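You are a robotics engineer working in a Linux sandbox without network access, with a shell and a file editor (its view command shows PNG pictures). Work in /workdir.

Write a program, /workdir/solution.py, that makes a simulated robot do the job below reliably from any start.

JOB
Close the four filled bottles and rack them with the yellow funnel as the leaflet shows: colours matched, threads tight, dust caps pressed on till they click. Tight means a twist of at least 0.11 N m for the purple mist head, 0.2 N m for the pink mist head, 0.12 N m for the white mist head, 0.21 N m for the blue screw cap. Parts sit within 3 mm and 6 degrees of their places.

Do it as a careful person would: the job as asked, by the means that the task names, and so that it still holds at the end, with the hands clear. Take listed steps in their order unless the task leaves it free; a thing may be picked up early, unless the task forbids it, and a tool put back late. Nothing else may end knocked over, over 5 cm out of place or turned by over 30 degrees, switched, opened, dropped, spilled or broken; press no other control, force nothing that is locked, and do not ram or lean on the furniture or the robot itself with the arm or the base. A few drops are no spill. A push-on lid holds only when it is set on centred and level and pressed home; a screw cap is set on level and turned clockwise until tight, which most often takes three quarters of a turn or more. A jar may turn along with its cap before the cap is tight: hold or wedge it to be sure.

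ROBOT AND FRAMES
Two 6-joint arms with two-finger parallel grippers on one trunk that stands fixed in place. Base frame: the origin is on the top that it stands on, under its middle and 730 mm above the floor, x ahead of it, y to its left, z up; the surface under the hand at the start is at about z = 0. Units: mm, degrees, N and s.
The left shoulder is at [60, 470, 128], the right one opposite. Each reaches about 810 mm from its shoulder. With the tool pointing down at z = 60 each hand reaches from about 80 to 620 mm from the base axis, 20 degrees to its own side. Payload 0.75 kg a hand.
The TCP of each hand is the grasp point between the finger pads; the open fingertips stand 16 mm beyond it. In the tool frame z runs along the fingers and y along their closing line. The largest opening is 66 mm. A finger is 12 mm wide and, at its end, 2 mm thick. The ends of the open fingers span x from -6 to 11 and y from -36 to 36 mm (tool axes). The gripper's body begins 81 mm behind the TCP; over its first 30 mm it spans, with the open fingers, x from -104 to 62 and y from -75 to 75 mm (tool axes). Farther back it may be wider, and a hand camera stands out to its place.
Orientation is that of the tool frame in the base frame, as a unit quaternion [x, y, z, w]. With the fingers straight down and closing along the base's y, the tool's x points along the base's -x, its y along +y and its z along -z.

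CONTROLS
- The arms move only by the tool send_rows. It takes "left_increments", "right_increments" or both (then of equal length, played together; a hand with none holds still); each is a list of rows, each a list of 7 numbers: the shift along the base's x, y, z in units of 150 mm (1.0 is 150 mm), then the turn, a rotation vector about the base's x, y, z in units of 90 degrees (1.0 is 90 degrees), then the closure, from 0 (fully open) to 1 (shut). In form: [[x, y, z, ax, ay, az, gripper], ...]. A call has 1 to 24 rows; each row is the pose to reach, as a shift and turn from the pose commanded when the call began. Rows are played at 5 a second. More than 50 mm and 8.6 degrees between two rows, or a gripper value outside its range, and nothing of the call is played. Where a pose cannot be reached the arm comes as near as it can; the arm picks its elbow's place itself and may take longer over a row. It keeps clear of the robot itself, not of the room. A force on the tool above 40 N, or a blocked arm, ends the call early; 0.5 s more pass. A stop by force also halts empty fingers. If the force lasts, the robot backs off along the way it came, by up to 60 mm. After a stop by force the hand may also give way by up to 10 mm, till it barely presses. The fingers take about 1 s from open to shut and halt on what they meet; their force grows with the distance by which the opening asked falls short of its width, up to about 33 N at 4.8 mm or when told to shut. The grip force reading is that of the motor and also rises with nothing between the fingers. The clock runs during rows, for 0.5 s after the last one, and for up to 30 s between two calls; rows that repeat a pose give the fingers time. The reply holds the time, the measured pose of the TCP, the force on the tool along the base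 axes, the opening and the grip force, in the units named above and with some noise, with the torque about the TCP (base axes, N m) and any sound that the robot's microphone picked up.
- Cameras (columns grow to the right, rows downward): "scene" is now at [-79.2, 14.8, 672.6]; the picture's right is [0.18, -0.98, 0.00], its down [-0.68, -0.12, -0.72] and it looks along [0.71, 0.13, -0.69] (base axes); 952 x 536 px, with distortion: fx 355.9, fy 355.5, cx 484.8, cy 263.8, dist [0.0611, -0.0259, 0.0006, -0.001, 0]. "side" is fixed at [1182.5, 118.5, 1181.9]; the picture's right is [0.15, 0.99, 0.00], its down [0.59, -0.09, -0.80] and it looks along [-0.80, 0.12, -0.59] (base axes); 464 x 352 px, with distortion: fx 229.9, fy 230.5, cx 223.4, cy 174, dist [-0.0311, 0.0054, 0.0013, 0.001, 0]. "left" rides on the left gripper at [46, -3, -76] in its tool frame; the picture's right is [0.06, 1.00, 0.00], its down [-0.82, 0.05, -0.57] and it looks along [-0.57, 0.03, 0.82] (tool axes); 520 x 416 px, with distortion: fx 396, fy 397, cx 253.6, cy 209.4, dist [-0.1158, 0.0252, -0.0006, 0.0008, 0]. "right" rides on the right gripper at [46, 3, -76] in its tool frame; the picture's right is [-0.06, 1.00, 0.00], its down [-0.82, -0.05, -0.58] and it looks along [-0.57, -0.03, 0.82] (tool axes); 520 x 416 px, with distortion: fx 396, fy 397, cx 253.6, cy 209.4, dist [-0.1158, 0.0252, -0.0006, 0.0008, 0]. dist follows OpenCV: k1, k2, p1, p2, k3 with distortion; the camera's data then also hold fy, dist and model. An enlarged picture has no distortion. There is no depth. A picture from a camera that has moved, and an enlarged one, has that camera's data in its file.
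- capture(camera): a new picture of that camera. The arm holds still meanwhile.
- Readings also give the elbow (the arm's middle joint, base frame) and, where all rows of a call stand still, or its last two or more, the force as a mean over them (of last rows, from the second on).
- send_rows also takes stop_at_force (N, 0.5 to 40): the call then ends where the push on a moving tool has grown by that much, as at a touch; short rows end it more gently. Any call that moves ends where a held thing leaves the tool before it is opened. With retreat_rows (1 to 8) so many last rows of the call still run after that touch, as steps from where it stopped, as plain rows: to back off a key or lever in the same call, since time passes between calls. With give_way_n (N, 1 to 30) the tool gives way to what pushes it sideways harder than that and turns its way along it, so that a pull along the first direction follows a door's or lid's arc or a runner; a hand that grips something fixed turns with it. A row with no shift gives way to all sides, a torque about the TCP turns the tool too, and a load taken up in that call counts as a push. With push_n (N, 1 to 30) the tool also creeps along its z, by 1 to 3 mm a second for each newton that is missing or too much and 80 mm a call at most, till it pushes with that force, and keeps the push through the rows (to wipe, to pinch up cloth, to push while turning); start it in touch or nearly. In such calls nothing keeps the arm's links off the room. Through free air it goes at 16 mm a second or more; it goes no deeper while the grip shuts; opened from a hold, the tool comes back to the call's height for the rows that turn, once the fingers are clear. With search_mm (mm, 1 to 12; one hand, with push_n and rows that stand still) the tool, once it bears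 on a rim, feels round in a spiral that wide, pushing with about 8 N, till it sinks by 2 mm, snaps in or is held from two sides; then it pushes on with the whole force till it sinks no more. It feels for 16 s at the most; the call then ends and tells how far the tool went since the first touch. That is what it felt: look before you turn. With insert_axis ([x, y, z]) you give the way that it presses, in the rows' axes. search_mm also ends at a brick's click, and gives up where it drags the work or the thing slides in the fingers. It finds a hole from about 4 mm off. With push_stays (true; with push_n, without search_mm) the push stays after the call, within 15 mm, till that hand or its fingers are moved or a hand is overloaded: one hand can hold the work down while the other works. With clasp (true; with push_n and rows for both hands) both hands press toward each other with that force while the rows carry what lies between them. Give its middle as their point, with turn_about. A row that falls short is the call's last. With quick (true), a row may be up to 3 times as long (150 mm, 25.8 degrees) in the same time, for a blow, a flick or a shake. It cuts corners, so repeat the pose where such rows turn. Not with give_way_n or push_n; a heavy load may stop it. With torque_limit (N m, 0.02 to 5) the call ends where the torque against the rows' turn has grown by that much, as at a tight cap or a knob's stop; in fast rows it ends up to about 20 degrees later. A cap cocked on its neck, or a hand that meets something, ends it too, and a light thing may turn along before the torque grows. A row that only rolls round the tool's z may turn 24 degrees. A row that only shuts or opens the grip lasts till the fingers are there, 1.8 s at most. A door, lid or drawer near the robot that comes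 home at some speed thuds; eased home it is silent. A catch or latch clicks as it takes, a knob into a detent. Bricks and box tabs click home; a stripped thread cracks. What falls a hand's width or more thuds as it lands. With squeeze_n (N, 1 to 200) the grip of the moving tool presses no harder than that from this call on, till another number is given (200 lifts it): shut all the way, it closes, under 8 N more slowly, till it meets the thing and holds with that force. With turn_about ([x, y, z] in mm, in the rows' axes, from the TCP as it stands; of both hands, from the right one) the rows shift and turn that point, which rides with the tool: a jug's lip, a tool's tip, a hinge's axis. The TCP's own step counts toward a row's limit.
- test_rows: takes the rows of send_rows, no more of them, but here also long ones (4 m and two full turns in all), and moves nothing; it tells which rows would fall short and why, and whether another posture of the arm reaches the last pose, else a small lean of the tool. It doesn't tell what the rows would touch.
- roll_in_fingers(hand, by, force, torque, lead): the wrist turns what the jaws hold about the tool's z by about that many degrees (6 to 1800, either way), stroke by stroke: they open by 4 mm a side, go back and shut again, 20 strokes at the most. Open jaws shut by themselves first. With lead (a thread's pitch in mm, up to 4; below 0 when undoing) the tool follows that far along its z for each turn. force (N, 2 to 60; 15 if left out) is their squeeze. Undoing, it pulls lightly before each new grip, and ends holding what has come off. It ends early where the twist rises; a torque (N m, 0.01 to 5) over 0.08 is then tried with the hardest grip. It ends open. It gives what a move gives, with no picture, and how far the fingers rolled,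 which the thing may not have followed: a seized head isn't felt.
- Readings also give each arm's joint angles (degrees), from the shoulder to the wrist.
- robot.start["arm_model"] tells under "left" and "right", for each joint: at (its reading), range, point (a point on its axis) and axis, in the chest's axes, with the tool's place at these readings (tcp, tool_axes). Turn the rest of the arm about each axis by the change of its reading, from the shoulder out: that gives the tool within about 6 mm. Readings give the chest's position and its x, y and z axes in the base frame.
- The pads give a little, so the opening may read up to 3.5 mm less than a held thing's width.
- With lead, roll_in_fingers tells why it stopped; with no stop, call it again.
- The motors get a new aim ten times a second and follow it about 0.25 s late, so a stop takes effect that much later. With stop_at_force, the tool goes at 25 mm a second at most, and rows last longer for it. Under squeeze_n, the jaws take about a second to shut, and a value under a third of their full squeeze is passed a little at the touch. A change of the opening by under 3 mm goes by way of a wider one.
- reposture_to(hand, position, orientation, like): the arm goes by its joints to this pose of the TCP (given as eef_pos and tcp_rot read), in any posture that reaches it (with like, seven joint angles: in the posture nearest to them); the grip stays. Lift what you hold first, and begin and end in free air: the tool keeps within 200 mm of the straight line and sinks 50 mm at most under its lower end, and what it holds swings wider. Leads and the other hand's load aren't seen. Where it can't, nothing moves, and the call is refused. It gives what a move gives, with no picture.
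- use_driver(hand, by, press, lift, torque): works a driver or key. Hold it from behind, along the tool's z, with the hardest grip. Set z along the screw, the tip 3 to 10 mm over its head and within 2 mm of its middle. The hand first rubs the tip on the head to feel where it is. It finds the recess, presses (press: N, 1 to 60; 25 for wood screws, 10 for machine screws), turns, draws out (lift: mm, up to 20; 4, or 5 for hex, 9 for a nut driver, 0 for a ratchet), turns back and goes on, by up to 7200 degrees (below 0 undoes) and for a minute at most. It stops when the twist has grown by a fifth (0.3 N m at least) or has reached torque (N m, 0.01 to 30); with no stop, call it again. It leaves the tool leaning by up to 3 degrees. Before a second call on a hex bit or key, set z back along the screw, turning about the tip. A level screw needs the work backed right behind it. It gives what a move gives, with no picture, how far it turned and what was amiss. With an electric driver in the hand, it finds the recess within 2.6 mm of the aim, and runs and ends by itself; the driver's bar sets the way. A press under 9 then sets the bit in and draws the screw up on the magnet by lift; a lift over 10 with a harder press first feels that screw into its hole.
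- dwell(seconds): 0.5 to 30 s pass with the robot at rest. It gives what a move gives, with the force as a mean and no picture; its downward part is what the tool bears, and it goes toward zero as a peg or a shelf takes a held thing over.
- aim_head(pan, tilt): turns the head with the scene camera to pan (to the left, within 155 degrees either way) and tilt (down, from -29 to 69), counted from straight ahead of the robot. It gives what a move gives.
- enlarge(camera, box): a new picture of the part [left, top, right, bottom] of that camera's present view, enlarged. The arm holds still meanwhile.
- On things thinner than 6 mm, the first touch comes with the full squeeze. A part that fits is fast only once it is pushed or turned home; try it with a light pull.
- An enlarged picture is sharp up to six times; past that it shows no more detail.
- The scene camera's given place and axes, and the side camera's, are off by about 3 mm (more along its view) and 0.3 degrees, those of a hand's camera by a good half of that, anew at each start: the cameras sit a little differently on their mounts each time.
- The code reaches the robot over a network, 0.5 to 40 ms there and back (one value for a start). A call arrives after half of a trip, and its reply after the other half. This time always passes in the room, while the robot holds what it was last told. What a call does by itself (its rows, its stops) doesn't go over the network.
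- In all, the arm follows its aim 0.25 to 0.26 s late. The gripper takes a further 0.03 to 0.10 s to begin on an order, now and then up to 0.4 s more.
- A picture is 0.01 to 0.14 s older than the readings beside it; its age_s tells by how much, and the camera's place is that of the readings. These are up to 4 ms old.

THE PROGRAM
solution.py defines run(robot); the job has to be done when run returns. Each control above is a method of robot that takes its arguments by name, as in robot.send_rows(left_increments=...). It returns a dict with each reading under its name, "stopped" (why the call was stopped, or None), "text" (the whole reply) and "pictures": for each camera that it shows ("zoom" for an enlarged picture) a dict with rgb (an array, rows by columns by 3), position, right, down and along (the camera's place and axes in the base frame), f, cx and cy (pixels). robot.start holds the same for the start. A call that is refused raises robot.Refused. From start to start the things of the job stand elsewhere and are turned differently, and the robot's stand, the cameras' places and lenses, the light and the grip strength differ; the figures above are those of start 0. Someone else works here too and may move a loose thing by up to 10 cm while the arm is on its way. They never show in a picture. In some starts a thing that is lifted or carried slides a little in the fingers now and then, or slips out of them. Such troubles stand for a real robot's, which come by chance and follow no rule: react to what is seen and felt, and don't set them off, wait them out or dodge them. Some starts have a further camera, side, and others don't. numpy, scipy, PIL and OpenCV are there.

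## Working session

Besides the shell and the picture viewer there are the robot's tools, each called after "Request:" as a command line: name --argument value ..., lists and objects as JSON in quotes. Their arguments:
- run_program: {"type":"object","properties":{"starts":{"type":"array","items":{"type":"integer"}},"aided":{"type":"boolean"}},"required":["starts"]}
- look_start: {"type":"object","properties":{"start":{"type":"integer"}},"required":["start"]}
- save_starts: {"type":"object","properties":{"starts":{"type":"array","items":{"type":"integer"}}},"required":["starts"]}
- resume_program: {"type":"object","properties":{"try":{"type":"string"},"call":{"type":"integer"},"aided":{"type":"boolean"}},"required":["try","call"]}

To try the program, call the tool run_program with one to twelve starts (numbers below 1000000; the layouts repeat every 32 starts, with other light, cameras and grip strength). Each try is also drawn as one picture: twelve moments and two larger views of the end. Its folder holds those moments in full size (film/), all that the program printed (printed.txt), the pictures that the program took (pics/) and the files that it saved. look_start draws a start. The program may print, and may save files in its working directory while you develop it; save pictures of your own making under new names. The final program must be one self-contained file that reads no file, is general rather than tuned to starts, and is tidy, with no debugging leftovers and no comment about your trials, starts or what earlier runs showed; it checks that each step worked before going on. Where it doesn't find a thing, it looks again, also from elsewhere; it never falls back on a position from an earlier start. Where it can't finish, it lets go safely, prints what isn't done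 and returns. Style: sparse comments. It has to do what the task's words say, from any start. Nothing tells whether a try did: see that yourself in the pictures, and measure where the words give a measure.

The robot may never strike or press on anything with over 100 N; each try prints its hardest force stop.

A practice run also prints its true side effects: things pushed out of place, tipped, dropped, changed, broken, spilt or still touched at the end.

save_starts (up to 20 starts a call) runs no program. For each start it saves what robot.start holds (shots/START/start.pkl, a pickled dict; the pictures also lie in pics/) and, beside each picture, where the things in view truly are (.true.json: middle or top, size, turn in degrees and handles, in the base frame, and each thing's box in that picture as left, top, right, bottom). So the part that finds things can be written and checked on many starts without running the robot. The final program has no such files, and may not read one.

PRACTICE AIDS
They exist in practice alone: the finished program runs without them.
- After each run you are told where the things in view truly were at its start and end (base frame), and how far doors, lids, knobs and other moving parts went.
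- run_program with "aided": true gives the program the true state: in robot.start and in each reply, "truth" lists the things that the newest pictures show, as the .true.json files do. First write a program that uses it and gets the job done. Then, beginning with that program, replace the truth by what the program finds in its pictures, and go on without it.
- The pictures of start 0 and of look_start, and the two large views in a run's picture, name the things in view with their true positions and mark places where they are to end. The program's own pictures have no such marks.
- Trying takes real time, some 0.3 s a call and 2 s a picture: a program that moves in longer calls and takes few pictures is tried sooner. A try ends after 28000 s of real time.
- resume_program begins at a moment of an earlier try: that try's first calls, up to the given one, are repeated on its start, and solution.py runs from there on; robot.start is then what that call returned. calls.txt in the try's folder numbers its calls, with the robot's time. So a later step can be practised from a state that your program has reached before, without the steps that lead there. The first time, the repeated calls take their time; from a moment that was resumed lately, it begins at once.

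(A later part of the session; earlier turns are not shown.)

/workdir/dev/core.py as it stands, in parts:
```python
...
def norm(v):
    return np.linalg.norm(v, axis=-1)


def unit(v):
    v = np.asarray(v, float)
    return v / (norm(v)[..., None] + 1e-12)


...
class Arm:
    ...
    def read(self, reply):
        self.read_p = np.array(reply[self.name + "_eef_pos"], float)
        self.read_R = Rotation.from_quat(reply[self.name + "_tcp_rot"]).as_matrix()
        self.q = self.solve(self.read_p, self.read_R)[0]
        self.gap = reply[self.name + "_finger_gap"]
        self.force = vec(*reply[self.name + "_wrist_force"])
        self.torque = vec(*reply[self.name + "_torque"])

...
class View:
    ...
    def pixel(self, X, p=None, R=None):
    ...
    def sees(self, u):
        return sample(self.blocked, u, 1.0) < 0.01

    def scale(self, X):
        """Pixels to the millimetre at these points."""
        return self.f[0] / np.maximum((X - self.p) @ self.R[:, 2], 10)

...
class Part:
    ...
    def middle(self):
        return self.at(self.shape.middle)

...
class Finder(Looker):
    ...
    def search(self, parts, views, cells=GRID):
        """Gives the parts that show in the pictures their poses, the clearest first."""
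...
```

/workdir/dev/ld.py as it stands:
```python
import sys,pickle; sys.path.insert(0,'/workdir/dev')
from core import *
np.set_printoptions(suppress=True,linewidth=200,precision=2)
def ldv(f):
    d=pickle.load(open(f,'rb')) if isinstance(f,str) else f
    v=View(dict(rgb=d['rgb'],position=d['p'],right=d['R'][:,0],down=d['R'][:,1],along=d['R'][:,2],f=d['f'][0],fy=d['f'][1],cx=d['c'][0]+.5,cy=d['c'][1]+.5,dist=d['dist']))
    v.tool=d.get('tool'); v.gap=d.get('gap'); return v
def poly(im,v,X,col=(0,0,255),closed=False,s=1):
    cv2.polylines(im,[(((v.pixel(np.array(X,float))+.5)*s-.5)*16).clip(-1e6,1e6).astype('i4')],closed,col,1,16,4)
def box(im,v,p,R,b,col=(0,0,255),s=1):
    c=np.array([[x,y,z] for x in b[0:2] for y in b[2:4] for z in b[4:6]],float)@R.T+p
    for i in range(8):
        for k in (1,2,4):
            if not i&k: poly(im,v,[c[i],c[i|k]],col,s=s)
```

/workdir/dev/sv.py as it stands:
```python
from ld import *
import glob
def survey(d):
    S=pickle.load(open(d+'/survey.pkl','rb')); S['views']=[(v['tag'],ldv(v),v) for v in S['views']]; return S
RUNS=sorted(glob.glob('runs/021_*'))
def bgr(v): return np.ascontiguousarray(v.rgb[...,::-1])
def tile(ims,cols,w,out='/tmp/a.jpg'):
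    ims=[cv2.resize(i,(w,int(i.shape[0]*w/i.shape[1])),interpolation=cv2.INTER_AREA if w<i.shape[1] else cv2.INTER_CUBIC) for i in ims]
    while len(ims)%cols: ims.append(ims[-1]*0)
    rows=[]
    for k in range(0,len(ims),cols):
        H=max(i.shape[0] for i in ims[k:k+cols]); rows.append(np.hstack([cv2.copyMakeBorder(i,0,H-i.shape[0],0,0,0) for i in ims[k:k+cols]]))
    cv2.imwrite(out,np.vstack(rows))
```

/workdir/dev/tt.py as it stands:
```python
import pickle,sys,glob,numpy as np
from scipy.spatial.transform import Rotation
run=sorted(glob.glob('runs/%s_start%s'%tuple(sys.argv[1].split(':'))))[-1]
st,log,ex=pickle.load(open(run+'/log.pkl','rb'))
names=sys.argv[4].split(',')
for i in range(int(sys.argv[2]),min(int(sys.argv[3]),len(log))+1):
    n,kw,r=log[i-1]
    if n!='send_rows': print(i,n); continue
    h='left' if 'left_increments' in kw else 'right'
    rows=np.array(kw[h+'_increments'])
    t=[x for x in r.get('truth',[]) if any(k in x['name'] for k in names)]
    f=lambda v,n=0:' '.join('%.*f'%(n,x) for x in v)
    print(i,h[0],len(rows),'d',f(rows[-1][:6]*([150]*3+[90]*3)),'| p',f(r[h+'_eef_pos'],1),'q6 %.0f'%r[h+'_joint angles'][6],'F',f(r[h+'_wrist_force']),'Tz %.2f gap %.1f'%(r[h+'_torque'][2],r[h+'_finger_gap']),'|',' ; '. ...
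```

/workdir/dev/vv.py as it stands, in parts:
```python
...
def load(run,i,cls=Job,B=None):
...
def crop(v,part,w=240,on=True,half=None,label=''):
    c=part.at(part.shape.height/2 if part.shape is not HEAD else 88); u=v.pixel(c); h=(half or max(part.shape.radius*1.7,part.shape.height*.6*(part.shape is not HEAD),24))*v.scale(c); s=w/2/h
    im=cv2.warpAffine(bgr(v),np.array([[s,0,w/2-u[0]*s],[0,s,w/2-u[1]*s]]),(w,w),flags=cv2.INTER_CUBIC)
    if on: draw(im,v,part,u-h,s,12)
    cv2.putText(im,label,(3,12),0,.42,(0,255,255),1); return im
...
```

View /tmp/a.jpg

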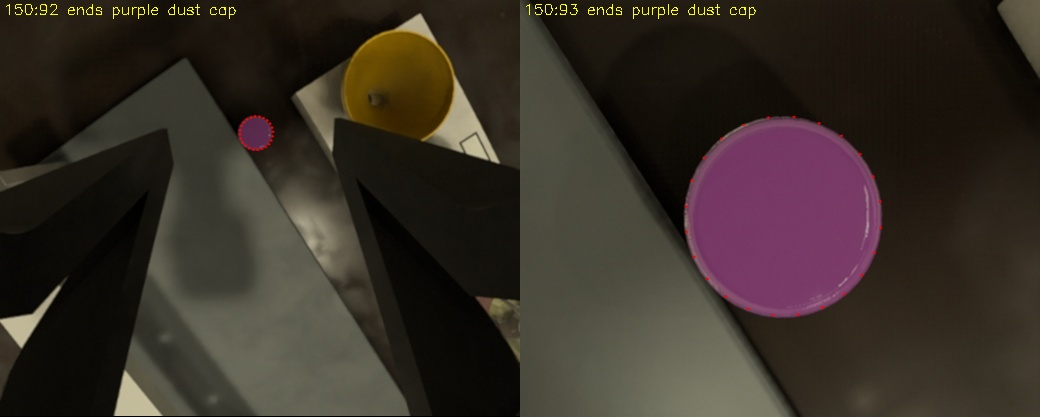

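```bash
cd /workdir && grep -h "HOOK" runs/026*/out.txt | cut -c1-200; grep -h " ends " runs/02[4-6]*/out.txt | cut -c1-150
```

```text
182|446   HOOK 1 OK (3.6 0.3 3.7 F-2 b0) (3.6 -0.1 -0.8 F4 b0) (-4.6 0.2 -0.2 F3 b4) (-2.6 0.5 -5.3 F0 b2) (-1.3 0.8 -6.3 F-1 b0) [-1 -2 5] t0 y-59
231|560   HOOK 1 OK (3.8 2.6 4.7 F1 b0) (2.8 0.5 0.5 F0 b0) (-6.6 1.4 1.8 F3 b5) (-3.7 -0.5 -3.1 F-3 b2) (-1.3 0.1 -6.7 F0 b1) [-1 0 4] t1 y-60
279|673   HOOK 1 NO (2.4 0.3 4.3 F1 b0) (3.6 0.4 0.1 F1 b0) (-3.9 2.0 0.8 F3 b5) (-2.6 1.9 1.2 F8 b3) [0 4 13] t1 y-69
287|691   HOOK -1 NO (3.1 -1.2 2.9 F-2 b0) (4.2 -0.3 0.4 F-0 b0) (-4.6 -0.3 -0.4 F2 b3) (-0.8 -0.5 -2.5 F1 b1) [1 0 10] t1 y-69
294|708   HOOK 1 NO (3.4 1.1 3.6 F0 b0) (3.6 -0.8 0.1 F2 b0) (-3.7 0.2 1.0 F7 b5) (-3.2 0.9 1.1 F10 b4) [-1 3 13] t2 y-69
300|723   HOOK -1 NO (3.6 -0.5 4.0 F-1 b0) (4.8 -1.6 0.9 F3 b0) (-1.8 -1.0 2.2 F9 b5) (0.9 -1.0 1.7 F8 b2) [2 2 13] t2 y-69
308|742   HOOK 1 OK (3.4 1.8 3.7 F-1 b0) (3.4 0.9 0.0 F8 b1) (-3.1 0.9 0.8 F4 b5) (-0.8 -0.7 -6.5 F-2 b1) (0.6 -0.8 -6.6 F-0 b0) [-1 0 5] t0 y-69
355|859   HOOK 1 OK (3.4 1.3 4.2 F-1 b0) (3.7 -0.9 0.1 F0 b0) (-5.4 -2.3 -3.0 F-0 b3) (-2.7 -1.1 -4.9 F2 b1) (-0.6 -1.5 -8.4 F3 b1) [0 1 4] t1 y-73
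341|834   HOOK 1 OK (4.1 -0.8 2.8 F-2 b0) (3.8 -0.2 -0.8 F2 b0) (-5.7 0.7 -0.4 F-1 b4) (-2.4 0.4 -5.2 F1 b2) (-0.7 -0.1 -7.3 F-2 b0) [-1 -1 4] t0 y-59
387|942   HOOK 1 NO (4.1 -0.1 4.4 F-1 b0) (4.0 -0.3 -0.7 F-1 b0) (-3.8 2.1 0.1 F6 b5) (-3.7 2.8 -0.1 F11 b4) [1 5 12] t1 y-60
395|961   HOOK -1 NO (2.8 0.6 3.2 F0 b0) (4.4 -0.3 -0.5 F4 b0) (-2.8 -0.5 0.4 F6 b5) (0.9 -0.7 0.7 F9 b2) [-0 1 12] t1 y-60
401|976   HOOK 1 NO (3.6 0.4 3.9 F-2 b0) (3.6 1.0 -0.6 F1 b0) (-3.8 1.9 0.4 F8 b5) (-3.2 1.5 0.5 F9 b4) [-1 3 13] t1 y-60
407|992   HOOK -1 NO (3.3 0.2 3.5 F-2 b0) (4.3 -0.9 0.4 F2 b0) (-2.0 -1.7 1.3 F9 b5) (0.5 -1.3 1.2 F7 b3) [3 1 12] t1 y-60
415|1010   HOOK 1 OK (2.8 0.8 3.4 F1 b0) (3.9 0.4 -0.4 F1 b0) (-3.4 2.0 0.4 F3 b4) (-1.5 -0.3 -6.2 F-2 b2) (-0.6 0.2 -6.8 F3 b2) [-1 1 5] t2 y-60
459|1118   HOOK 1 NO (3.6 -0.5 3.0 F-1 b0) (3.7 2.1 0.1 F6 b1) (-3.3 2.8 0.8 F11 b5) (-1.6 3.1 0.8 F10 b3) [1 4 12] t1 y-80
467|1136   HOOK -1 NO (3.9 1.9 2.9 F-3 b0) (3.5 -1.1 -0.6 F3 b0) (-3.3 -2.1 0.7 F8 b5) (-1.4 -1.8 0.8 F8 b3) [2 0 12] t1 y-81
475|1158   HOOK 1 NO (4.0 -0.7 2.2 F-3 b0) (4.2 0.7 -0.2 F2 b0) (-3.1 2.5 0.5 F5 b5) (-1.6 2.2 0.4 F6 b3) [0 2 13] t1 y-81
482|1175   HOOK -1 OK (3.8 0.4 4.1 F-1 b0) (3.8 -1.2 0.1 F4 b0) (-3.0 -1.2 1.0 F9 b5) (-2.3 -0.4 -4.5 F0 b2) (-0.3 -0.3 -6.6 F-3 b0) [1 -0 5] t0 y-81
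533|1302   HOOK 1 NO (3.1 -1.4 8.6 F3 b0) (3.7 0.5 -1.3 F1 b0) (-4.2 -0.1 -0.2 F6 b3) (-1.2 0.2 0.1 F7 b2) [-0 0 12] t1 y-9
540|1319   HOOK -1 NO (4.0 0.2 5.8 F-1 b0) (3.9 0.9 -1.5 F5 b0) (-5.0 1.4 0.0 F7 b4) (-1.3 0.5 0.5 F2 b2) [-2 1 14] t1 y-8
547|1335   HOOK 1 NO (4.5 -1.1 4.9 F0 b0) (3.5 -0.3 -1.6 F1 b0) (-3.8 -0.5 -0.3 F3 b3) (-0.3 -0.5 0.2 F4 b1) [-0 0 12] t1 y-9
555|1354   HOOK -1 NO (3.9 0.7 5.8 F-2 b0) (3.2 0.3 -1.5 F4 b0) (-5.7 0.3 0.2 F3 b4) (-1.4 0.2 0.8 F5 b2) [-0 1 12] t1 y-9
563|1374   HOOK 1 NO (3.3 -0.7 4.1 F-2 b0) (3.5 -0.5 -0.9 F1 b0) (-5.5 -1.2 0.5 F6 b5) (-2.6 -0.5 0.9 F3 b3) [2 1 13] t1 y-9
571|1393   HOOK -1 NO (4.0 1.0 6.5 F-0 b0) (3.8 -0.0 -1.3 F2 b0) (-6.0 0.8 0.3 F2 b5) (-1.8 0.1 0.6 F-1 b3) [-3 -0 13] t1 y-9
577|1407   HOOK 1 NO (3.1 -0.3 5.4 F-2 b0) (3.8 -0.5 -0.9 F4 b0) (-4.4 -1.1 -0.3 F4 b4) (-2.2 0.0 0.4 F2 b3) [3 -0 12] t1 y-9
584|1425   HOOK -1 NO (2.6 -0.8 2.2 F0 b0) (4.7 -0.2 -1.7 F4 b0) (-4.6 0.1 0.4 F5 b4) (0.6 0.3 0.6 F5 b2) [-0 1 13] t1 y-9
618|1503   HOOK 1 OK (1.7 -0.6 3.9 F1 b0) (3.9 1.2 -0.8 F-1 b0) (-5.3 1.5 0.3 F2 b2) (-1.6 1.7 -3.0 F1 b1) (0.6 0.8 -4.9 F-2 b0) [-0 1 8] t0 y-33
189|486   HOOK 1 NO (3.4 1.1 2.3 F-2 b0) (4.3 2.0 -0.4 F1 b0) (-4.2 1.4 0.4 F4 b4) (-0.3 0.3 -0.0 F5 b2) [-1 -0 12] t1 y-59
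196|503   HOOK -1 NO (2.1 0.4 3.6 F0 b0) (3.3 0.0 -1.0 F1 b0) (-3.9 0.4 -0.3 F4 b5) (-2.8 0.2 -0.2 F4 b4) [-0 2 12] t1 y-59
204|522   HOOK 1 OK (3.8 -0.8 3.4 F-3 b0) (4.0 -0.1 -1.0 F2 b0) (-4.2 1.2 -1.4 F-0 b4) (-1.4 0.5 -5.7 F1 b2) (0.1 -0.2 -7.9 F0 b1) [-1 -1 4] t1 y-58
250|631   HOOK 1 NO (2.7 0.5 4.0 F1 b0) (3.9 -0.1 -0.7 F3 b0) (-3.5 0.5 0.2 F4 b5) (-2.8 0.5 0.5 F8 b4) [-1 3 13] t1 y-60
257|648   HOOK -1 OK (3.6 0.3 2.9 F-2 b0) (3.9 -0.4 -0.3 F2 b0) (-4.3 -0.2 0.4 F4 b4) (-1.9 -0.3 -4.0 F-0 b2) (-0.5 0.9 -6.8 F-3 b1) [-0 -0 4] t1 y-60
299|751   HOOK 1 NO (3.1 0.5 3.5 F0 b0) (3.3 0.4 -0.7 F5 b0) (-5.3 1.1 0.3 F4 b5) (-3.3 2.4 -0.3 F10 b4) [-1 5 13] t3 y-80
305|766   HOOK -1 NO (3.8 0.1 3.1 F-0 b0) (3.6 -0.9 -0.1 F6 b0) (-4.0 -0.5 1.1 F9 b5) (-0.1 -2.3 1.4 F12 b3) [1 1 12] t2 y-81
312|783   HOOK 1 NO (3.4 0.5 4.2 F-1 b0) (3.7 0.8 -0.8 F4 b0) (-4.4 1.8 0.5 F6 b5) (-2.5 2.5 0.9 F12 b4) [-1 3 13] t2 y-80
320|802   HOOK -1 OK (3.2 -1.3 4.2 F-0 b0) (2.9 0.2 -0.6 F4 b0) (-4.8 0.3 0.5 F4 b5) (-3.0 1.7 -5.5 F0 b3) (-0.3 0.5 -6.9 F-0 b1) [1 -0 4] t1 y-80
370|927   HOOK 1 OK (4.3 -1.9 5.5 F4 b0) (3.3 -0.1 -0.8 F-0 b0) (-6.1 -0.5 0.1 F-0 b3) (-1.5 0.2 -5.9 F-0 b1) (0.0 0.1 -6.2 F1 b0) [-0 -0 7] t2 y-21
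426|635  ends blue screw cap v92 keep [0.0 0.0 1.0] [0.02 0.00 0.05 1.00] e[1 0 -1] t0/0
512|757  ends purple dust cap v106 keep [0.0 0.0 1.0] [0.01 0.00 0.10 1.00] e[0 1 -0] t0/0
544|803  ends pink dust cap v115 keep [0.0 0.0 1.0] [0.01 0.00 0.03 1.00] e[0 -0 -0] t0/0
356|513  ends blue screw cap v74 keep [0.0 0.0 1.0] [0.01 0.00 0.06 1.00] e[-0 -1 -0] t0/0
473|699  ends purple dust cap v96 keep [0.0 0.0 1.0] [0.01 0.00 0.10 1.00] e[0 -0 0] t0/0
491|726  ends purple dust cap v101 keep [0.0 0.0 1.0] [0.02 0.00 0.07 1.00] e[-0 1 -0] t0/0
520|764  ends pink dust cap v110 keep [0.0 0.0 1.0] [0.01 0.00 0.02 1.00] e[1 -0 -0] t0/0
555|810  ends white dust cap v119 keep [0.0 0.0 1.0] [0.01 0.00 0.03 1.00] e[-0 -0 -0] t0/0
342|514  ends blue screw cap v73 keep [0.0 0.0 1.0] [0.02 0.00 0.04 1.00] e[0 -0 -1] t0/0
27|58  ends pink dust cap v12 FLIP [1.0 0.0 0.0] [-0.34 0.37 0.10 1.00] e[-0 0 -1] t90/90
72|128  ends pink dust cap v26 keep [0.0 0.0 1.0] [0.01 0.00 0.05 1.00] e[-0 1 -0] t0/0
447|664  ends blue screw cap v96 keep [0.3 -0.3 0.9] [0.01 0.00 0.03 1.00] e[0 1 1] t27/30
663|946  ends purple dust cap v135 keep [0.0 0.0 1.0] [0.00 0.00 0.09 1.00] e[1 0 -0] t0/0
799|1126  ends white dust cap v165 keep [0.0 0.0 1.0] [0.02 0.00 0.02 1.00] e[1 0 -0] t0/0
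370|545  ends blue screw cap v77 keep [0.0 0.0 1.0] [0.00 0.00 0.04 1.00] e[-1 1 -1] t0/0
468|702  ends blue screw cap v95 FLIP [0.5 0.9 0.0] [-0.33 0.06 0.05 -1.00] e[1 -4 -14] t89/90
479|725  ends blue screw cap v100 keep [0.5 0.9 0.0] [0.04 -0.19 0.10 1.00] e[-0 -2 -14] t89/90
511|796  ends purple dust cap v110 keep [0.0 0.0 1.0] [0.01 0.00 0.14 1.00] e[-1 1 -0] t0/0
548|847  ends pink dust cap v119 keep [0.0 0.0 1.0] [0.01 0.00 0.05 1.00] e[-0 0 -0] t0/0
579|886  ends white dust cap v128 keep [0.0 0.0 1.0] [0.01 0.00 0.05 1.00] e[-1 1 -0] t0/0
28|63  ends blue screw cap v12 FLIP [-1.0 0.1 0.0] [0.05 0.01 0.94 1.00] e[1 -0 -0] t90/90
116|244  ends blue screw cap v38 keep [0.0 0.0 1.0] [0.01 0.00 0.04 1.00] e[-0 -1 -1] t0/0
120|252  ends white dust cap v40 keep [-0.6 0.8 0.0] [0.46 -0.34 0.07 1.00] e[1 -0 0] t90/90
162|311  ends white dust cap v54 keep [0.0 0.0 1.0] [0.00 0.00 0.03 1.00] e[1 0 -0] t0/0
27|57  ends pink dust cap v12 keep [1.0 0.0 0.0] [0.11 -0.26 0.12 -1.00] e[-0 -1 -1] t90/90
199|315  ends pink dust cap v60 keep [0.0 0.0 1.0] [0.00 0.00 0.02 1.00] e[0 -1 0] t0/0
433|649  ends blue screw cap v98 keep [-0.4 0.0 0.9] [0.01 0.00 0.03 1.00] e[0 -1 -0] t24/25
565|824  ends purple dust cap v121 keep [0.0 0.0 1.0] [0.00 0.00 0.05 1.00] e[0 -1 -0] t0/0
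633|917  ends white dust cap v137 keep [0.0 0.0 1.0] [0.01 0.00 0.06 1.00] e[-0 -1 -0] t2/0
27|56  ends pink dust cap v12 keep [1.0 0.0 0.0] [0.41 -0.37 0.15 -1.00] e[-0 -1 -1] t90/90
30|60  ends white dust cap v14 FLIP [0.1 -1.0 0.0] [-0.33 0.35 0.02 1.00] e[0 -0 -1] t91/90
76|136  ends white dust cap v28 keep [0.0 0.0 1.0] [0.00 0.00 0.02 1.00] e[0 -0 0] t0/0
250|404  ends pink dust cap v76 keep [0.0 0.0 1.0] [0.01 0.00 0.04 1.00] e[1 -1 0] t0/0
29|79  ends purple dust cap v13 keep [-0.7 -0.7 0.0] [0.05 -0.37 0.12 1.00] e[0 0 -0] t90/90
332|799  ends blue screw cap v80 keep [0.0 0.0 1.0] [0.00 0.00 0.04 1.00] e[1 -0 0] t0/0
385|932  ends purple dust cap v90 keep [0.0 0.0 1.0] [0.00 0.00 0.08 1.00] e[-1 0 -0] t2/0
420|1011  ends pink dust cap v99 keep [0.0 0.0 1.0] [0.00 0.00 0.03 1.00] e[-1 -0 -0] t0/0
453|1087  ends white dust cap v108 keep [0.0 0.0 1.0] [0.01 0.00 0.04 1.00] e[-0 -0 0] t0/0
29|71  ends pink dust cap v13 FLIP [-1.0 0.0 0.0] [-0.18 0.24 0.05 -1.00] e[-1 1 0] t91/90
74|198  ends pink dust cap v27 keep [0.0 0.0 1.0] [0.01 0.00 0.05 1.00] e[0 -0 0] t0/0
510|1239  ends blue screw cap v114 keep [0.0 0.0 1.0] [0.00 0.00 0.04 1.00] e[-1 -1 -0] t0/0
645|1564  ends purple dust cap v139 keep [0.0 0.0 1.0] [0.01 0.00 0.14 1.00] e[0 -1 -0] t0/0
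349|872  ends blue screw cap v82 keep [0.0 -0.3 0.9] [0.00 0.00 0.03 1.00] e[-0 -0 -0] t19/21
398|991  ends purple dust cap v93 FLIP [0.0 0.0 -1.0] [0.01 0.00 0.22 1.00] e[0 -1 -0] t180/0
402|1004  ends pink dust cap v95 keep [0.0 0.0 1.0] [0.00 0.00 0.06 1.00] e[-0 0 -0] t0/0
431|1074  ends white dust cap v104 keep [0.0 0.0 1.0] [0.03 0.00 0.05 1.00] e[-0 -1 -0] t0/0
```

```bash
cd /workdir && cat > dev/e10.py <<'E'
from vv import *
import re
ims=[]
for run in sorted(glob.glob('runs/02[4-6]_*')):
    if not os.path.exists(run+'/log.pkl'): continue
    L=open(run+'/out.txt').read()
    for m in re.finditer(r' ends (\w+ \w+ cap) v(\d+) \w+ \[[^\]]*\] .* t(\d+)/90',L):
        n,i=m.group(1),int(m.group(2))
        try: B,v=load(run,i+2)
        except Exception as e: continue
        P=B.parts[n]
        for j in list(range(3,11))+list(range(i-1,i+7)):
            try: B2,v=load(run,j)
            except: continue
            if v.arm and v.arm.held: continue
            d=unit(v.p-P.middle()); c=-d@P.axis
            u=v.pixel(P.middle())
            if c>0.35 and v.sees(u) and norm(B2.parts[n].p-P.p)<25 if B2.parts[n].p is not None else (c>0.35 and v.sees(u)):
                ims.append((v.scale(P.p),crop(v,P,150,False,16,'%s %d %.2f'%(run[-3:],j,c))))
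ims=[i for s,i in sorted(ims,key=lambda x:-x[0])][:30]
tile(ims,10,150)
E
./py dev/e10.py
```

```text
(no output)
```

View /tmp/a.jpg

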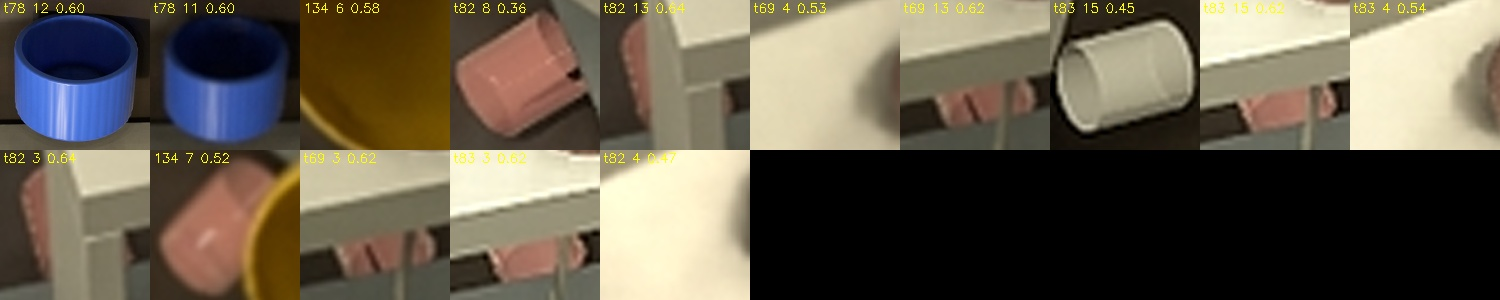

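```bash
cd /workdir && grep -n "refill" runs/026_start134/out.txt | head -5; awk '/PICK refill/{c++} c>=1{print}' runs/026_start134/out.txt | head -48 | cut -c1-170; grep -n "RACK_HOLES\|REFILL =" src/2*.py | head -3
```

```text
47:157|412 PICK refill bottle [493 -13 0] [0.0 0.0 1.0] left tilt -30 low 66.0 skew 0 cost 21 w1711
68:245|621 RECOVER the refill bottle does not go onto its seat
72:254|643 PICK refill bottle [494 -12 3] [0.0 0.0 1.0] left tilt -30 low 66.0 skew 0 cost 21 w2132
79:283|703 DONE refill bottle [-0 1 0] t0 y-165
157|412 PICK refill bottle [493 -13 0] [0.0 0.0 1.0] left tilt -30 low 66.0 skew 0 cost 21 w1711
162|430   fit v50 0.11*0.65 moved [-0.9 1.1 -0.1] e[-0 1 0] t0/0
169|453   shut gap 52.9 F[-5 5 -0]
171|456   grip v51 0.12*0.72 gap 52.9 dmid [-1.0 -0.8 1.3] daxis 0.4 e[-0 -2 -1] t0/0
175|464   grip v53 0.14*0.78 gap 52.9 dmid [0.2 0.7 -1.5] daxis 0.8 e[-0 -0 2] t1/0
182|483   lower from [0.4 -0.2 27.0] to [-2.7 -6.8 17.1] F [2 -8 10]
184|486   grip v54 0.15*0.85 gap 52.0 dmid [-0.6 0.0 -0.9] daxis 0.2 e[-0 -0 2] t1/3
189|498   lower from [-0.2 -0.5 27.7] to [-3.0 -5.4 18.8] F [-2 -3 7]
191|501   grip v55 0.14*0.83 gap 51.7 dmid [-1.2 0.3 -0.8] daxis 1.2 e[-1 -1 4] t2/7
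198|518   lower from [1.3 -1.2 27.2] to [-2.7 -5.3 19.1] F [-1 -7 8]
200|521   grip v56 0.14*0.81 gap 51.6 dmid [-0.4 0.1 -0.1] daxis 0.3 e[-0 -2 3] t1/5
207|538   lower from [0.6 0.3 27.2] to [-6.5 -8.1 18.9] F [-4 -2 11]
209|541   grip v57 0.14*0.54 gap 51.6 dmid [1.2 -0.1 -0.1] daxis 0.0 e[0 -2 1] t1/12
216|558   lower from [-0.7 -0.5 28.0] to [-3.4 -6.6 19.7] F [-4 -2 6]
218|561   grip v58 0.13*0.70 ALT(0.51) gap 51.6 dmid [3.2 -0.1 -4.2] daxis 20.9 e[-1 -4 2] t21/16
225|578   lower from [-1.6 2.1 24.9] to [-0.5 -3.1 22.1] F [-2 8 16]
227|581   grip v59 0.15*0.60 gap 51.6 dmid [-1.4 -1.0 -1.3] daxis 0.3 e[-2 -3 3] t1/1
234|598   lower from [0.4 1.0 26.6] to [-4.3 -4.4 21.5] F [-6 8 13]
236|601   grip v60 0.15*0.77 gap 51.7 dmid [1.2 0.1 -0.1] daxis 0.5 e[-2 -2 2] t1/3
243|618   lower from [0.6 -0.6 27.7] to [-4.0 -5.2 18.8] F [-6 -1 9]
245|621   grip v61 0.15*0.51 gap 51.7 dmid [-0.7 0.0 -1.5] daxis 0.9 e[-2 -3 2] t1/6
245|621 RECOVER the refill bottle does not go onto its seat
250|630   v63 weak landmark fit 15/22 0.39
250|630   grip v63 0.15*0.59 gap 51.7 dmid [0.8 0.1 0.4] daxis 1.5 e[-2 -3 0] t2/5
252|638   lower from [-0.4 -0.8 3.6] to [1.6 0.1 2.6] F [-6 5 -3]
254|643 PICK refill bottle [494 -12 3] [0.0 0.0 1.0] left tilt -30 low 66.0 skew 0 cost 21 w2132
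258|650   fit v65 0.10*0.59 moved [1.5 7.8 -0.1] e[-1 1 3] t0/0
266|670   shut gap 51.6 F[2 -3 1]
268|673   grip v66 0.11*0.79 gap 51.6 dmid [-0.7 0.1 1.2] daxis 0.3 e[-1 -1 3] t1/1
272|680   grip v68 0.26*0.74 gap 51.6 dmid [-0.6 0.2 0.5] daxis 0.5 e[-0 -1 1] t0/1
279|698   lower from [-0.5 0.2 28.0] to [-0.9 -0.8 1.9] F [2 -5 2]
283|703   fit v70 0.13*0.68 moved [-0.8 -0.3 -0.1] e[-0 -1 -0] t0/0
283|703 DONE refill bottle [-0 1 0] t0 y-165
283|703 PICK yellow funnel [311 -429 -0] [0.0 0.0 1.0] right tilt 0 low 48.0 skew 0 cost 12 w2285
287|716   fit v72 0.76*0.83 moved [-0.2 0.4 0.1] e[-0 -1 -0] t0/0
295|736   shut gap 49.6 F[0 0 1]
297|739   grip v73 0.71*0.77 gap 49.1 dmid [0.6 0.0 -0.3] daxis 0.2 e[-1 -1 -1] t0/0
301|745   grip v75 0.71*0.66 gap 49.1 dmid [-0.4 0.0 0.0] daxis 1.1 e[-0 -1 -1] t1/0
308|762   lower from [0.3 -0.9 25.3] to [1.2 0.1 0.2] F [3 3 2]
309|762   grip v76 0.71*0.64 gap 49.1 dmid [-0.3 -0.2 0.1] daxis 0.8 e[0 -0 -1] t1/1
313|768   fit v78 0.77*0.68 moved [-0.4 -1.3 -0.2] e[-1 -1 -0] t0/0
313|768 DONE yellow funnel [0 0 0] t0 y43
313|768 PICK purple mist head [403 -250 22] [0.0 0.0 1.0] right tilt 0 low 74.5 skew 0 cost 30 w2426
317|777   fit v80 0.73*0.86 moved [0.0 -0.8 -0.1] e[-0 -1 0] t0/0
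325|797   shut gap 19.5 F[-1 -1 0]
327|801   grip v81 0.50*0.80 gap 19.5 dmid [-0.9 -0.4 -0.1] daxis 0.1 e[1 -1 -0] t0/1
331|807   grip v83 0.47*0.81 gap 19.5 dmid [0.0 -0.1 0.0] daxis 0.1 e[1 -0 -0] t0/1
331|807   host moved [0.2 0.4 0.0] e[0 0 -0] t0/0
src/20_view.py:146:RACK_HOLES = {"label": (125, 27.5), "purple": (50, 16.6), "pink": (-12, 16.6), "white": (-78, 19.7),
src/20_view.py:153:    holes = [hole(4, y, 31.3, radius + 0.6) for y, radius in RACK_HOLES.values()]
src/25_parts.py:95:REFILL = bottle(26.8, (38, 84), 104, 21, 126, 10.8, 140, PLAIN)
```

```bash
cd /workdir && ./py dev/tt.py 026:134 172 192 "refill,rack" | cut -c1-220; grep -h -B3 "DONE refill\|DONE .*-banded" runs/02[456]*/out.txt | grep "lower from" | cut -c1-100 | head -60
```

```text
172 l 9 d -282 -58 56 0 -3 -60 | p 216.4 -66.4 169.0 q6 -63 F 4 -10 -1 Tz 0.08 gap 52.9 | ref 218 -64 150 t1 y-141.0 ; bot 210 -190 16 t0 y-90.0 
173 l 4 d 3 -4 -44 1 -0 1 | p 215.9 -68.1 134.8 q6 -66 F 3 -4 -1 Tz -0.04 gap 52.9 | ref 217 -66 116 t0 y-140.0 ; bot 210 -190 16 t0 y-90.0 
174 enlarge
175 capture
176 l 4 d -2 1 -12 1 -0 -0 | p 213.9 -66.3 121.4 q6 -66 F -0 2 -3 Tz 0.07 gap 52.9 | ref 215 -64 103 t1 y-140.0 ; bot 210 -190 16 t0 y-90.0 
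177 l 3 d -0 -1 1 -0 0 -0 | p 214.1 -67.8 123.7 q6 -66 F 0 -1 -2 Tz 0.08 gap 52.9 | ref 215 -65 105 t1 y-141.0 ; bot 210 -190 16 t0 y-90.0 
178 l 3 d -0 1 -1 0 0 -0 | p 213.7 -66.4 122.1 q6 -66 F -0 1 -3 Tz 0.10 gap 52.9 | ref 214 -64 104 t1 y-141.0 ; bot 210 -190 16 t0 y-90.0 
179 l 3 d -0 1 -1 0 0 -0 | p 213.7 -66.4 122.3 q6 -66 F 3 -5 -0 Tz -0.07 gap 52.9 | ref 214 -64 104 t1 y-141.0 ; bot 210 -190 16 t0 y-90.0 
180 l 3 d 0 -1 1 -0 0 0 | p 213.9 -67.3 121.9 q6 -66 F 3 -5 -1 Tz 0.02 gap 52.9 | ref 214 -65 104 t1 y-140.0 ; bot 210 -190 16 t0 y-90.0 
181 l 6 d -1 1 -11 0 -0 -0 | p 212.6 -67.1 115.7 q6 -67 F 2 -4 3 Tz -0.08 gap 52.9 | ref 213 -64 97 t2 y-141.0 ; bot 210 -190 16 t0 y-90.0 
182 l 7 d 1 -1 -21 0 0 0 | p 211.2 -73.8 112.1 q6 -68 F 2 -8 10 Tz 0.04 gap 52.1 | ref 212 -72 94 t8 y-138.0 ; bot 210 -190 16 t0 y-90.0 
183 l 8 d -1 1 38 -0 0 -0 | p 213.2 -65.2 127.0 q6 -65 F -1 1 -2 Tz 0.00 gap 52.0 | ref 214 -63 109 t3 y-138.0 ; bot 210 -190 16 t0 y-90.0 
184 capture
185 l 4 d 1 -2 -6 -1 -0 -0 | p 214.5 -67.6 121.2 q6 -66 F 4 -7 0 Tz -0.07 gap 52.0 | ref 215 -65 103 t2 y-138.0 ; bot 210 -190 16 t0 y-90.0 
186 l 3 d -0 1 -0 0 0 0 | p 213.7 -66.5 120.8 q6 -66 F -1 3 -3 Tz 0.06 gap 52.0 | ref 214 -64 103 t2 y-138.0 ; bot 210 -190 16 t0 y-90.0 
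187 l 3 d -0 -0 0 -0 -0 -0 | p 213.5 -67.4 121.4 q6 -66 F 3 -5 -1 Tz -0.01 gap 52.0 | ref 214 -65 103 t2 y-138.0 ; bot 210 -190 16 t0 y-90.0 
188 l 6 d 0 0 -11 -0 -0 0 | p 212.9 -67.9 114.7 q6 -67 F -1 -0 -0 Tz 0.11 gap 52.3 | ref 213 -66 97 t3 y-138.0 ; bot 210 -190 16 t0 y-90.0 
189 l 7 d 1 0 -21 1 -0 -0 | p 211.2 -72.1 112.5 q6 -68 F -2 -3 7 Tz 0.13 gap 51.7 | ref 212 -70 95 t7 y-137.0 ; bot 210 -190 16 t0 y-90.0 
190 l 8 d -1 1 38 -0 0 -0 | p 212.6 -65.0 127.9 q6 -66 F 0 -0 -2 Tz -0.07 gap 51.7 | ref 214 -63 110 t7 y-137.0 ; bot 210 -190 16 t0 y-90.0 
191 capture
192 l 4 d 1 -2 -8 -1 1 0 | p 214.6 -67.0 119.3 q6 -67 F 3 -4 -1 Tz -0.02 gap 51.7 | ref 215 -65 102 t5 y-137.0 ; bot 210 -190 16 t0 y-90.0 
45|105   lower from [-0.3 -0.6 27.9] to [0.3 0.2 0.0] F [-0 1 0]
68|164   lower from [0.5 -0.4 27.6] to [-0.1 0.0 0.7] F [1 1 4]
97|232   lower from [-1.2 0.1 27.9] to [-0.4 -1.0 0.6] F [-0 1 3]
123|301   lower from [0.2 -0.2 25.9] to [-0.1 0.6 0.5] F [-0 -2 -1]
98|261   lower from [0.1 -2.1 27.7] to [0.4 0.5 0.6] F [0 -1 1]
125|332   lower from [-0.4 -0.2 27.7] to [0.1 0.6 0.7] F [-0 0 3]
152|406   lower from [-0.6 0.5 27.1] to [-0.3 -0.3 0.6] F [0 2 5]
279|698   lower from [-0.5 0.2 28.0] to [-0.9 -0.8 1.9] F [2 -5 2]
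48|126   lower from [0.3 -0.1 27.2] to [-0.5 0.1 -0.6] F [1 0 3]
76|202   lower from [-0.5 -0.4 28.0] to [-0.2 0.5 0.1] F [-1 -2 2]
102|271   lower from [0.5 0.1 27.2] to [-0.2 -0.4 0.7] F [1 -1 -1]
129|339   lower from [0.4 0.0 28.0] to [0.3 -0.4 -0.3] F [1 3 -0]
```

```bash
cd /workdir && ./py dev/vv.py 3 026:134:52,53,54,55,57,68
```

```text
(no output)
```

View /tmp/a.jpg

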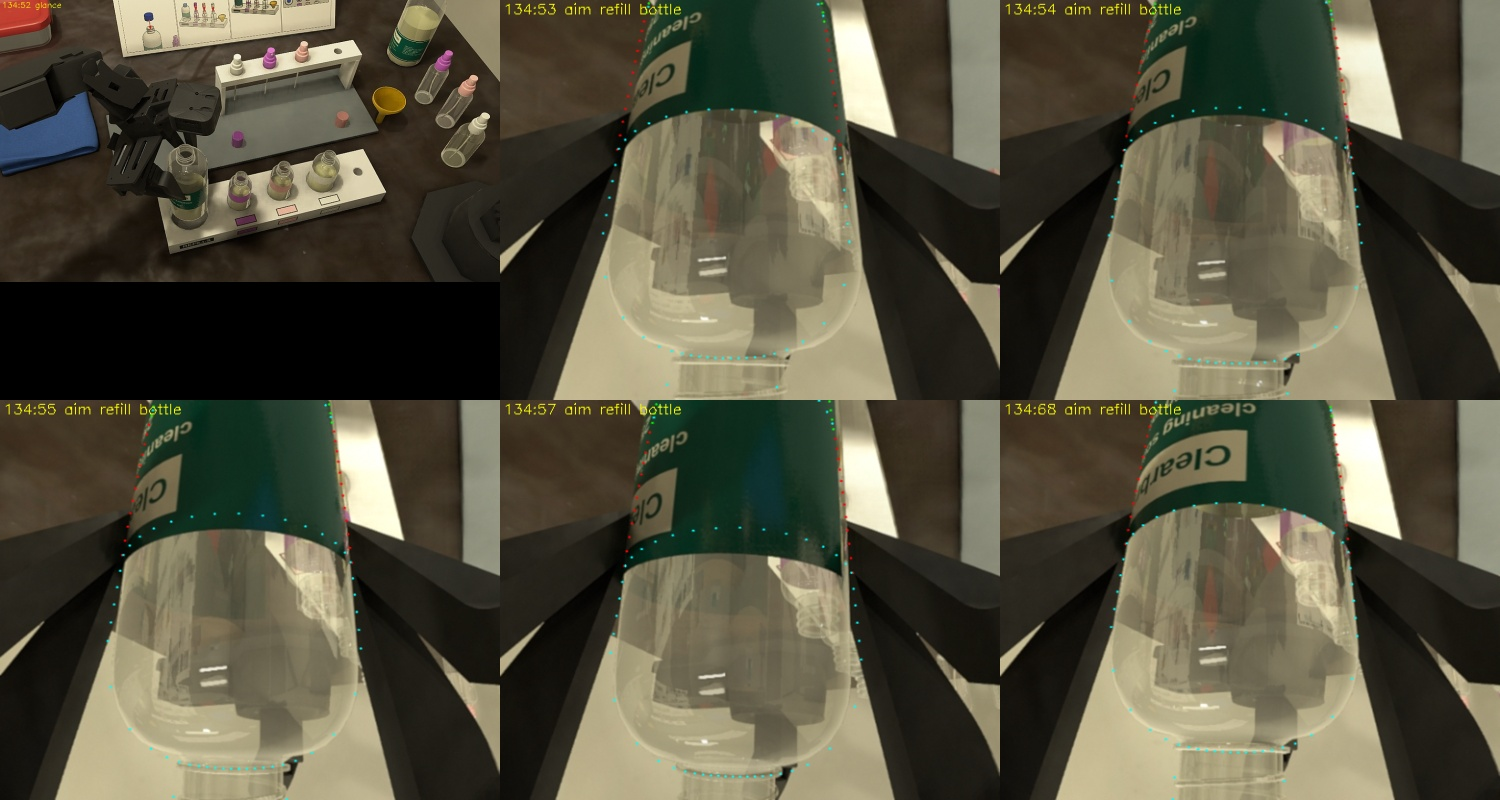

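```bash
cd /workdir && cat > dev/e11.py <<'E'
import pickle,glob,re,os,numpy as np
for run in sorted(glob.glob('runs/02[4-6]_*')):
    if not os.path.exists(run+'/log.pkl'): continue
    st,log,ex=pickle.load(open(run+'/log.pkl','rb')); name=None; o=[]
    for l in open(run+'/out.txt'):
        m=re.search(r'PICK (.*?) \[.*\] (left|right)',l)
        if m: name,h=m.group(1),m.group(2)
        m=re.match(r'(\d+)\|\d+   lower from \[\S+ \S+ (2\d\.\d)\] to \[\S+ \S+ (\S+)\]',l)
        if m and 'bottle' in name:
            n=int(m.group(1)); z0=float(m.group(2))
            k=n-1
            a,b,c=(log[i-1][2].get(h+'_eef_pos') for i in (k-1,k,k+1))
            if a is None or b is None: continue
            o.append('%s %.1f F%.0f>%s'%(name[:3],z0+b[2]-a[2]-17,log[k-1][2][h+'_wrist_force'][2],m.group(3)))
    print(run[-12:],' | '.join(o))
E
./py dev/e11.py
```

```text
/024_start64 pur 0.0 F-1>0.2 | pin 2.0 F-1>0.8 | whi -0.2 F0>1.0 | ref -2.1 F-0>-0.1
/024_start66 pur 2.4 F0>0.8 | pin 0.5 F0>1.5 | whi 2.0 F0>-0.6 | ref -0.5 F-2>0.7
/024_start68 pur 0.1 F-2>-0.1 | pin -0.8 F-0>1.1 | whi 0.7 F-2>1.2 | ref 2.3 F-4>0.4
/024_start69 pur 3.4 F-2>20.0 | pur -0.4 F-2>2.2 | pin 1.7 F0>0.4 | whi 1.0 F0>0.8 | ref 2.7 F-2>1.9
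/024_start75 pur 1.1 F-2>3.1 | whi -2.4 F-4>0.9 | ref 2.4 F-2>0.4
/024_start76 
/024_start78 pur 1.9 F-3>0.2 | pin 0.8 F1>0.0 | whi -0.6 F-3>0.4 | ref -1.9 F-3>0.3
/024_start82 pur 4.4 F-3>0.2 | pin 2.6 F-0>3.5 | whi 1.0 F-0>-0.3 | ref -1.4 F-1>1.1
/024_start83 pur 2.0 F0>0.5 | pin 1.4 F-1>0.2 | whi 1.3 F-1>0.7 | ref 4.1 F3>1.6
/024_start95 
025_start109 pur -0.2 F-0>0.1 | ref -1.2 F-4>1.1
025_start111 
025_start112 pur -0.8 F-2>0.9 | ref 2.4 F2>15.4 | ref -0.7 F-2>0.6
/025_start96 pur 0.4 F-0>0.8 | ref 1.4 F-0>-0.6
/025_start98 pur -1.7 F-2>0.7 | ref -1.1 F-2>0.8
026_start131 pur -1.9 F-2>0.0 | pin 1.6 F-1>0.7 | whi 1.4 F0>0.6 | ref -1.5 F-3>0.5
026_start134 pur 0.0 F-3>0.6 | pin 1.0 F-2>0.7 | whi -0.4 F1>0.6 | ref 3.8 F3>17.1 | ref 4.0 F-0>18.8 | ref 4.4 F2>19.1 | ref 7.8 F0>18.9 | ref 6.6 F-2>19.7 | ref 5.8 F3>22.1 | ref 6.6 F-1>21.5 | ref 4.5 F-1>18.8 | ref 1.0 F-5>1.9
026_start150 pur 1.7 F2>-0.6 | pin 1.4 F2>0.1 | whi -0.3 F1>0.7 | ref 1.1 F2>-0.3
```

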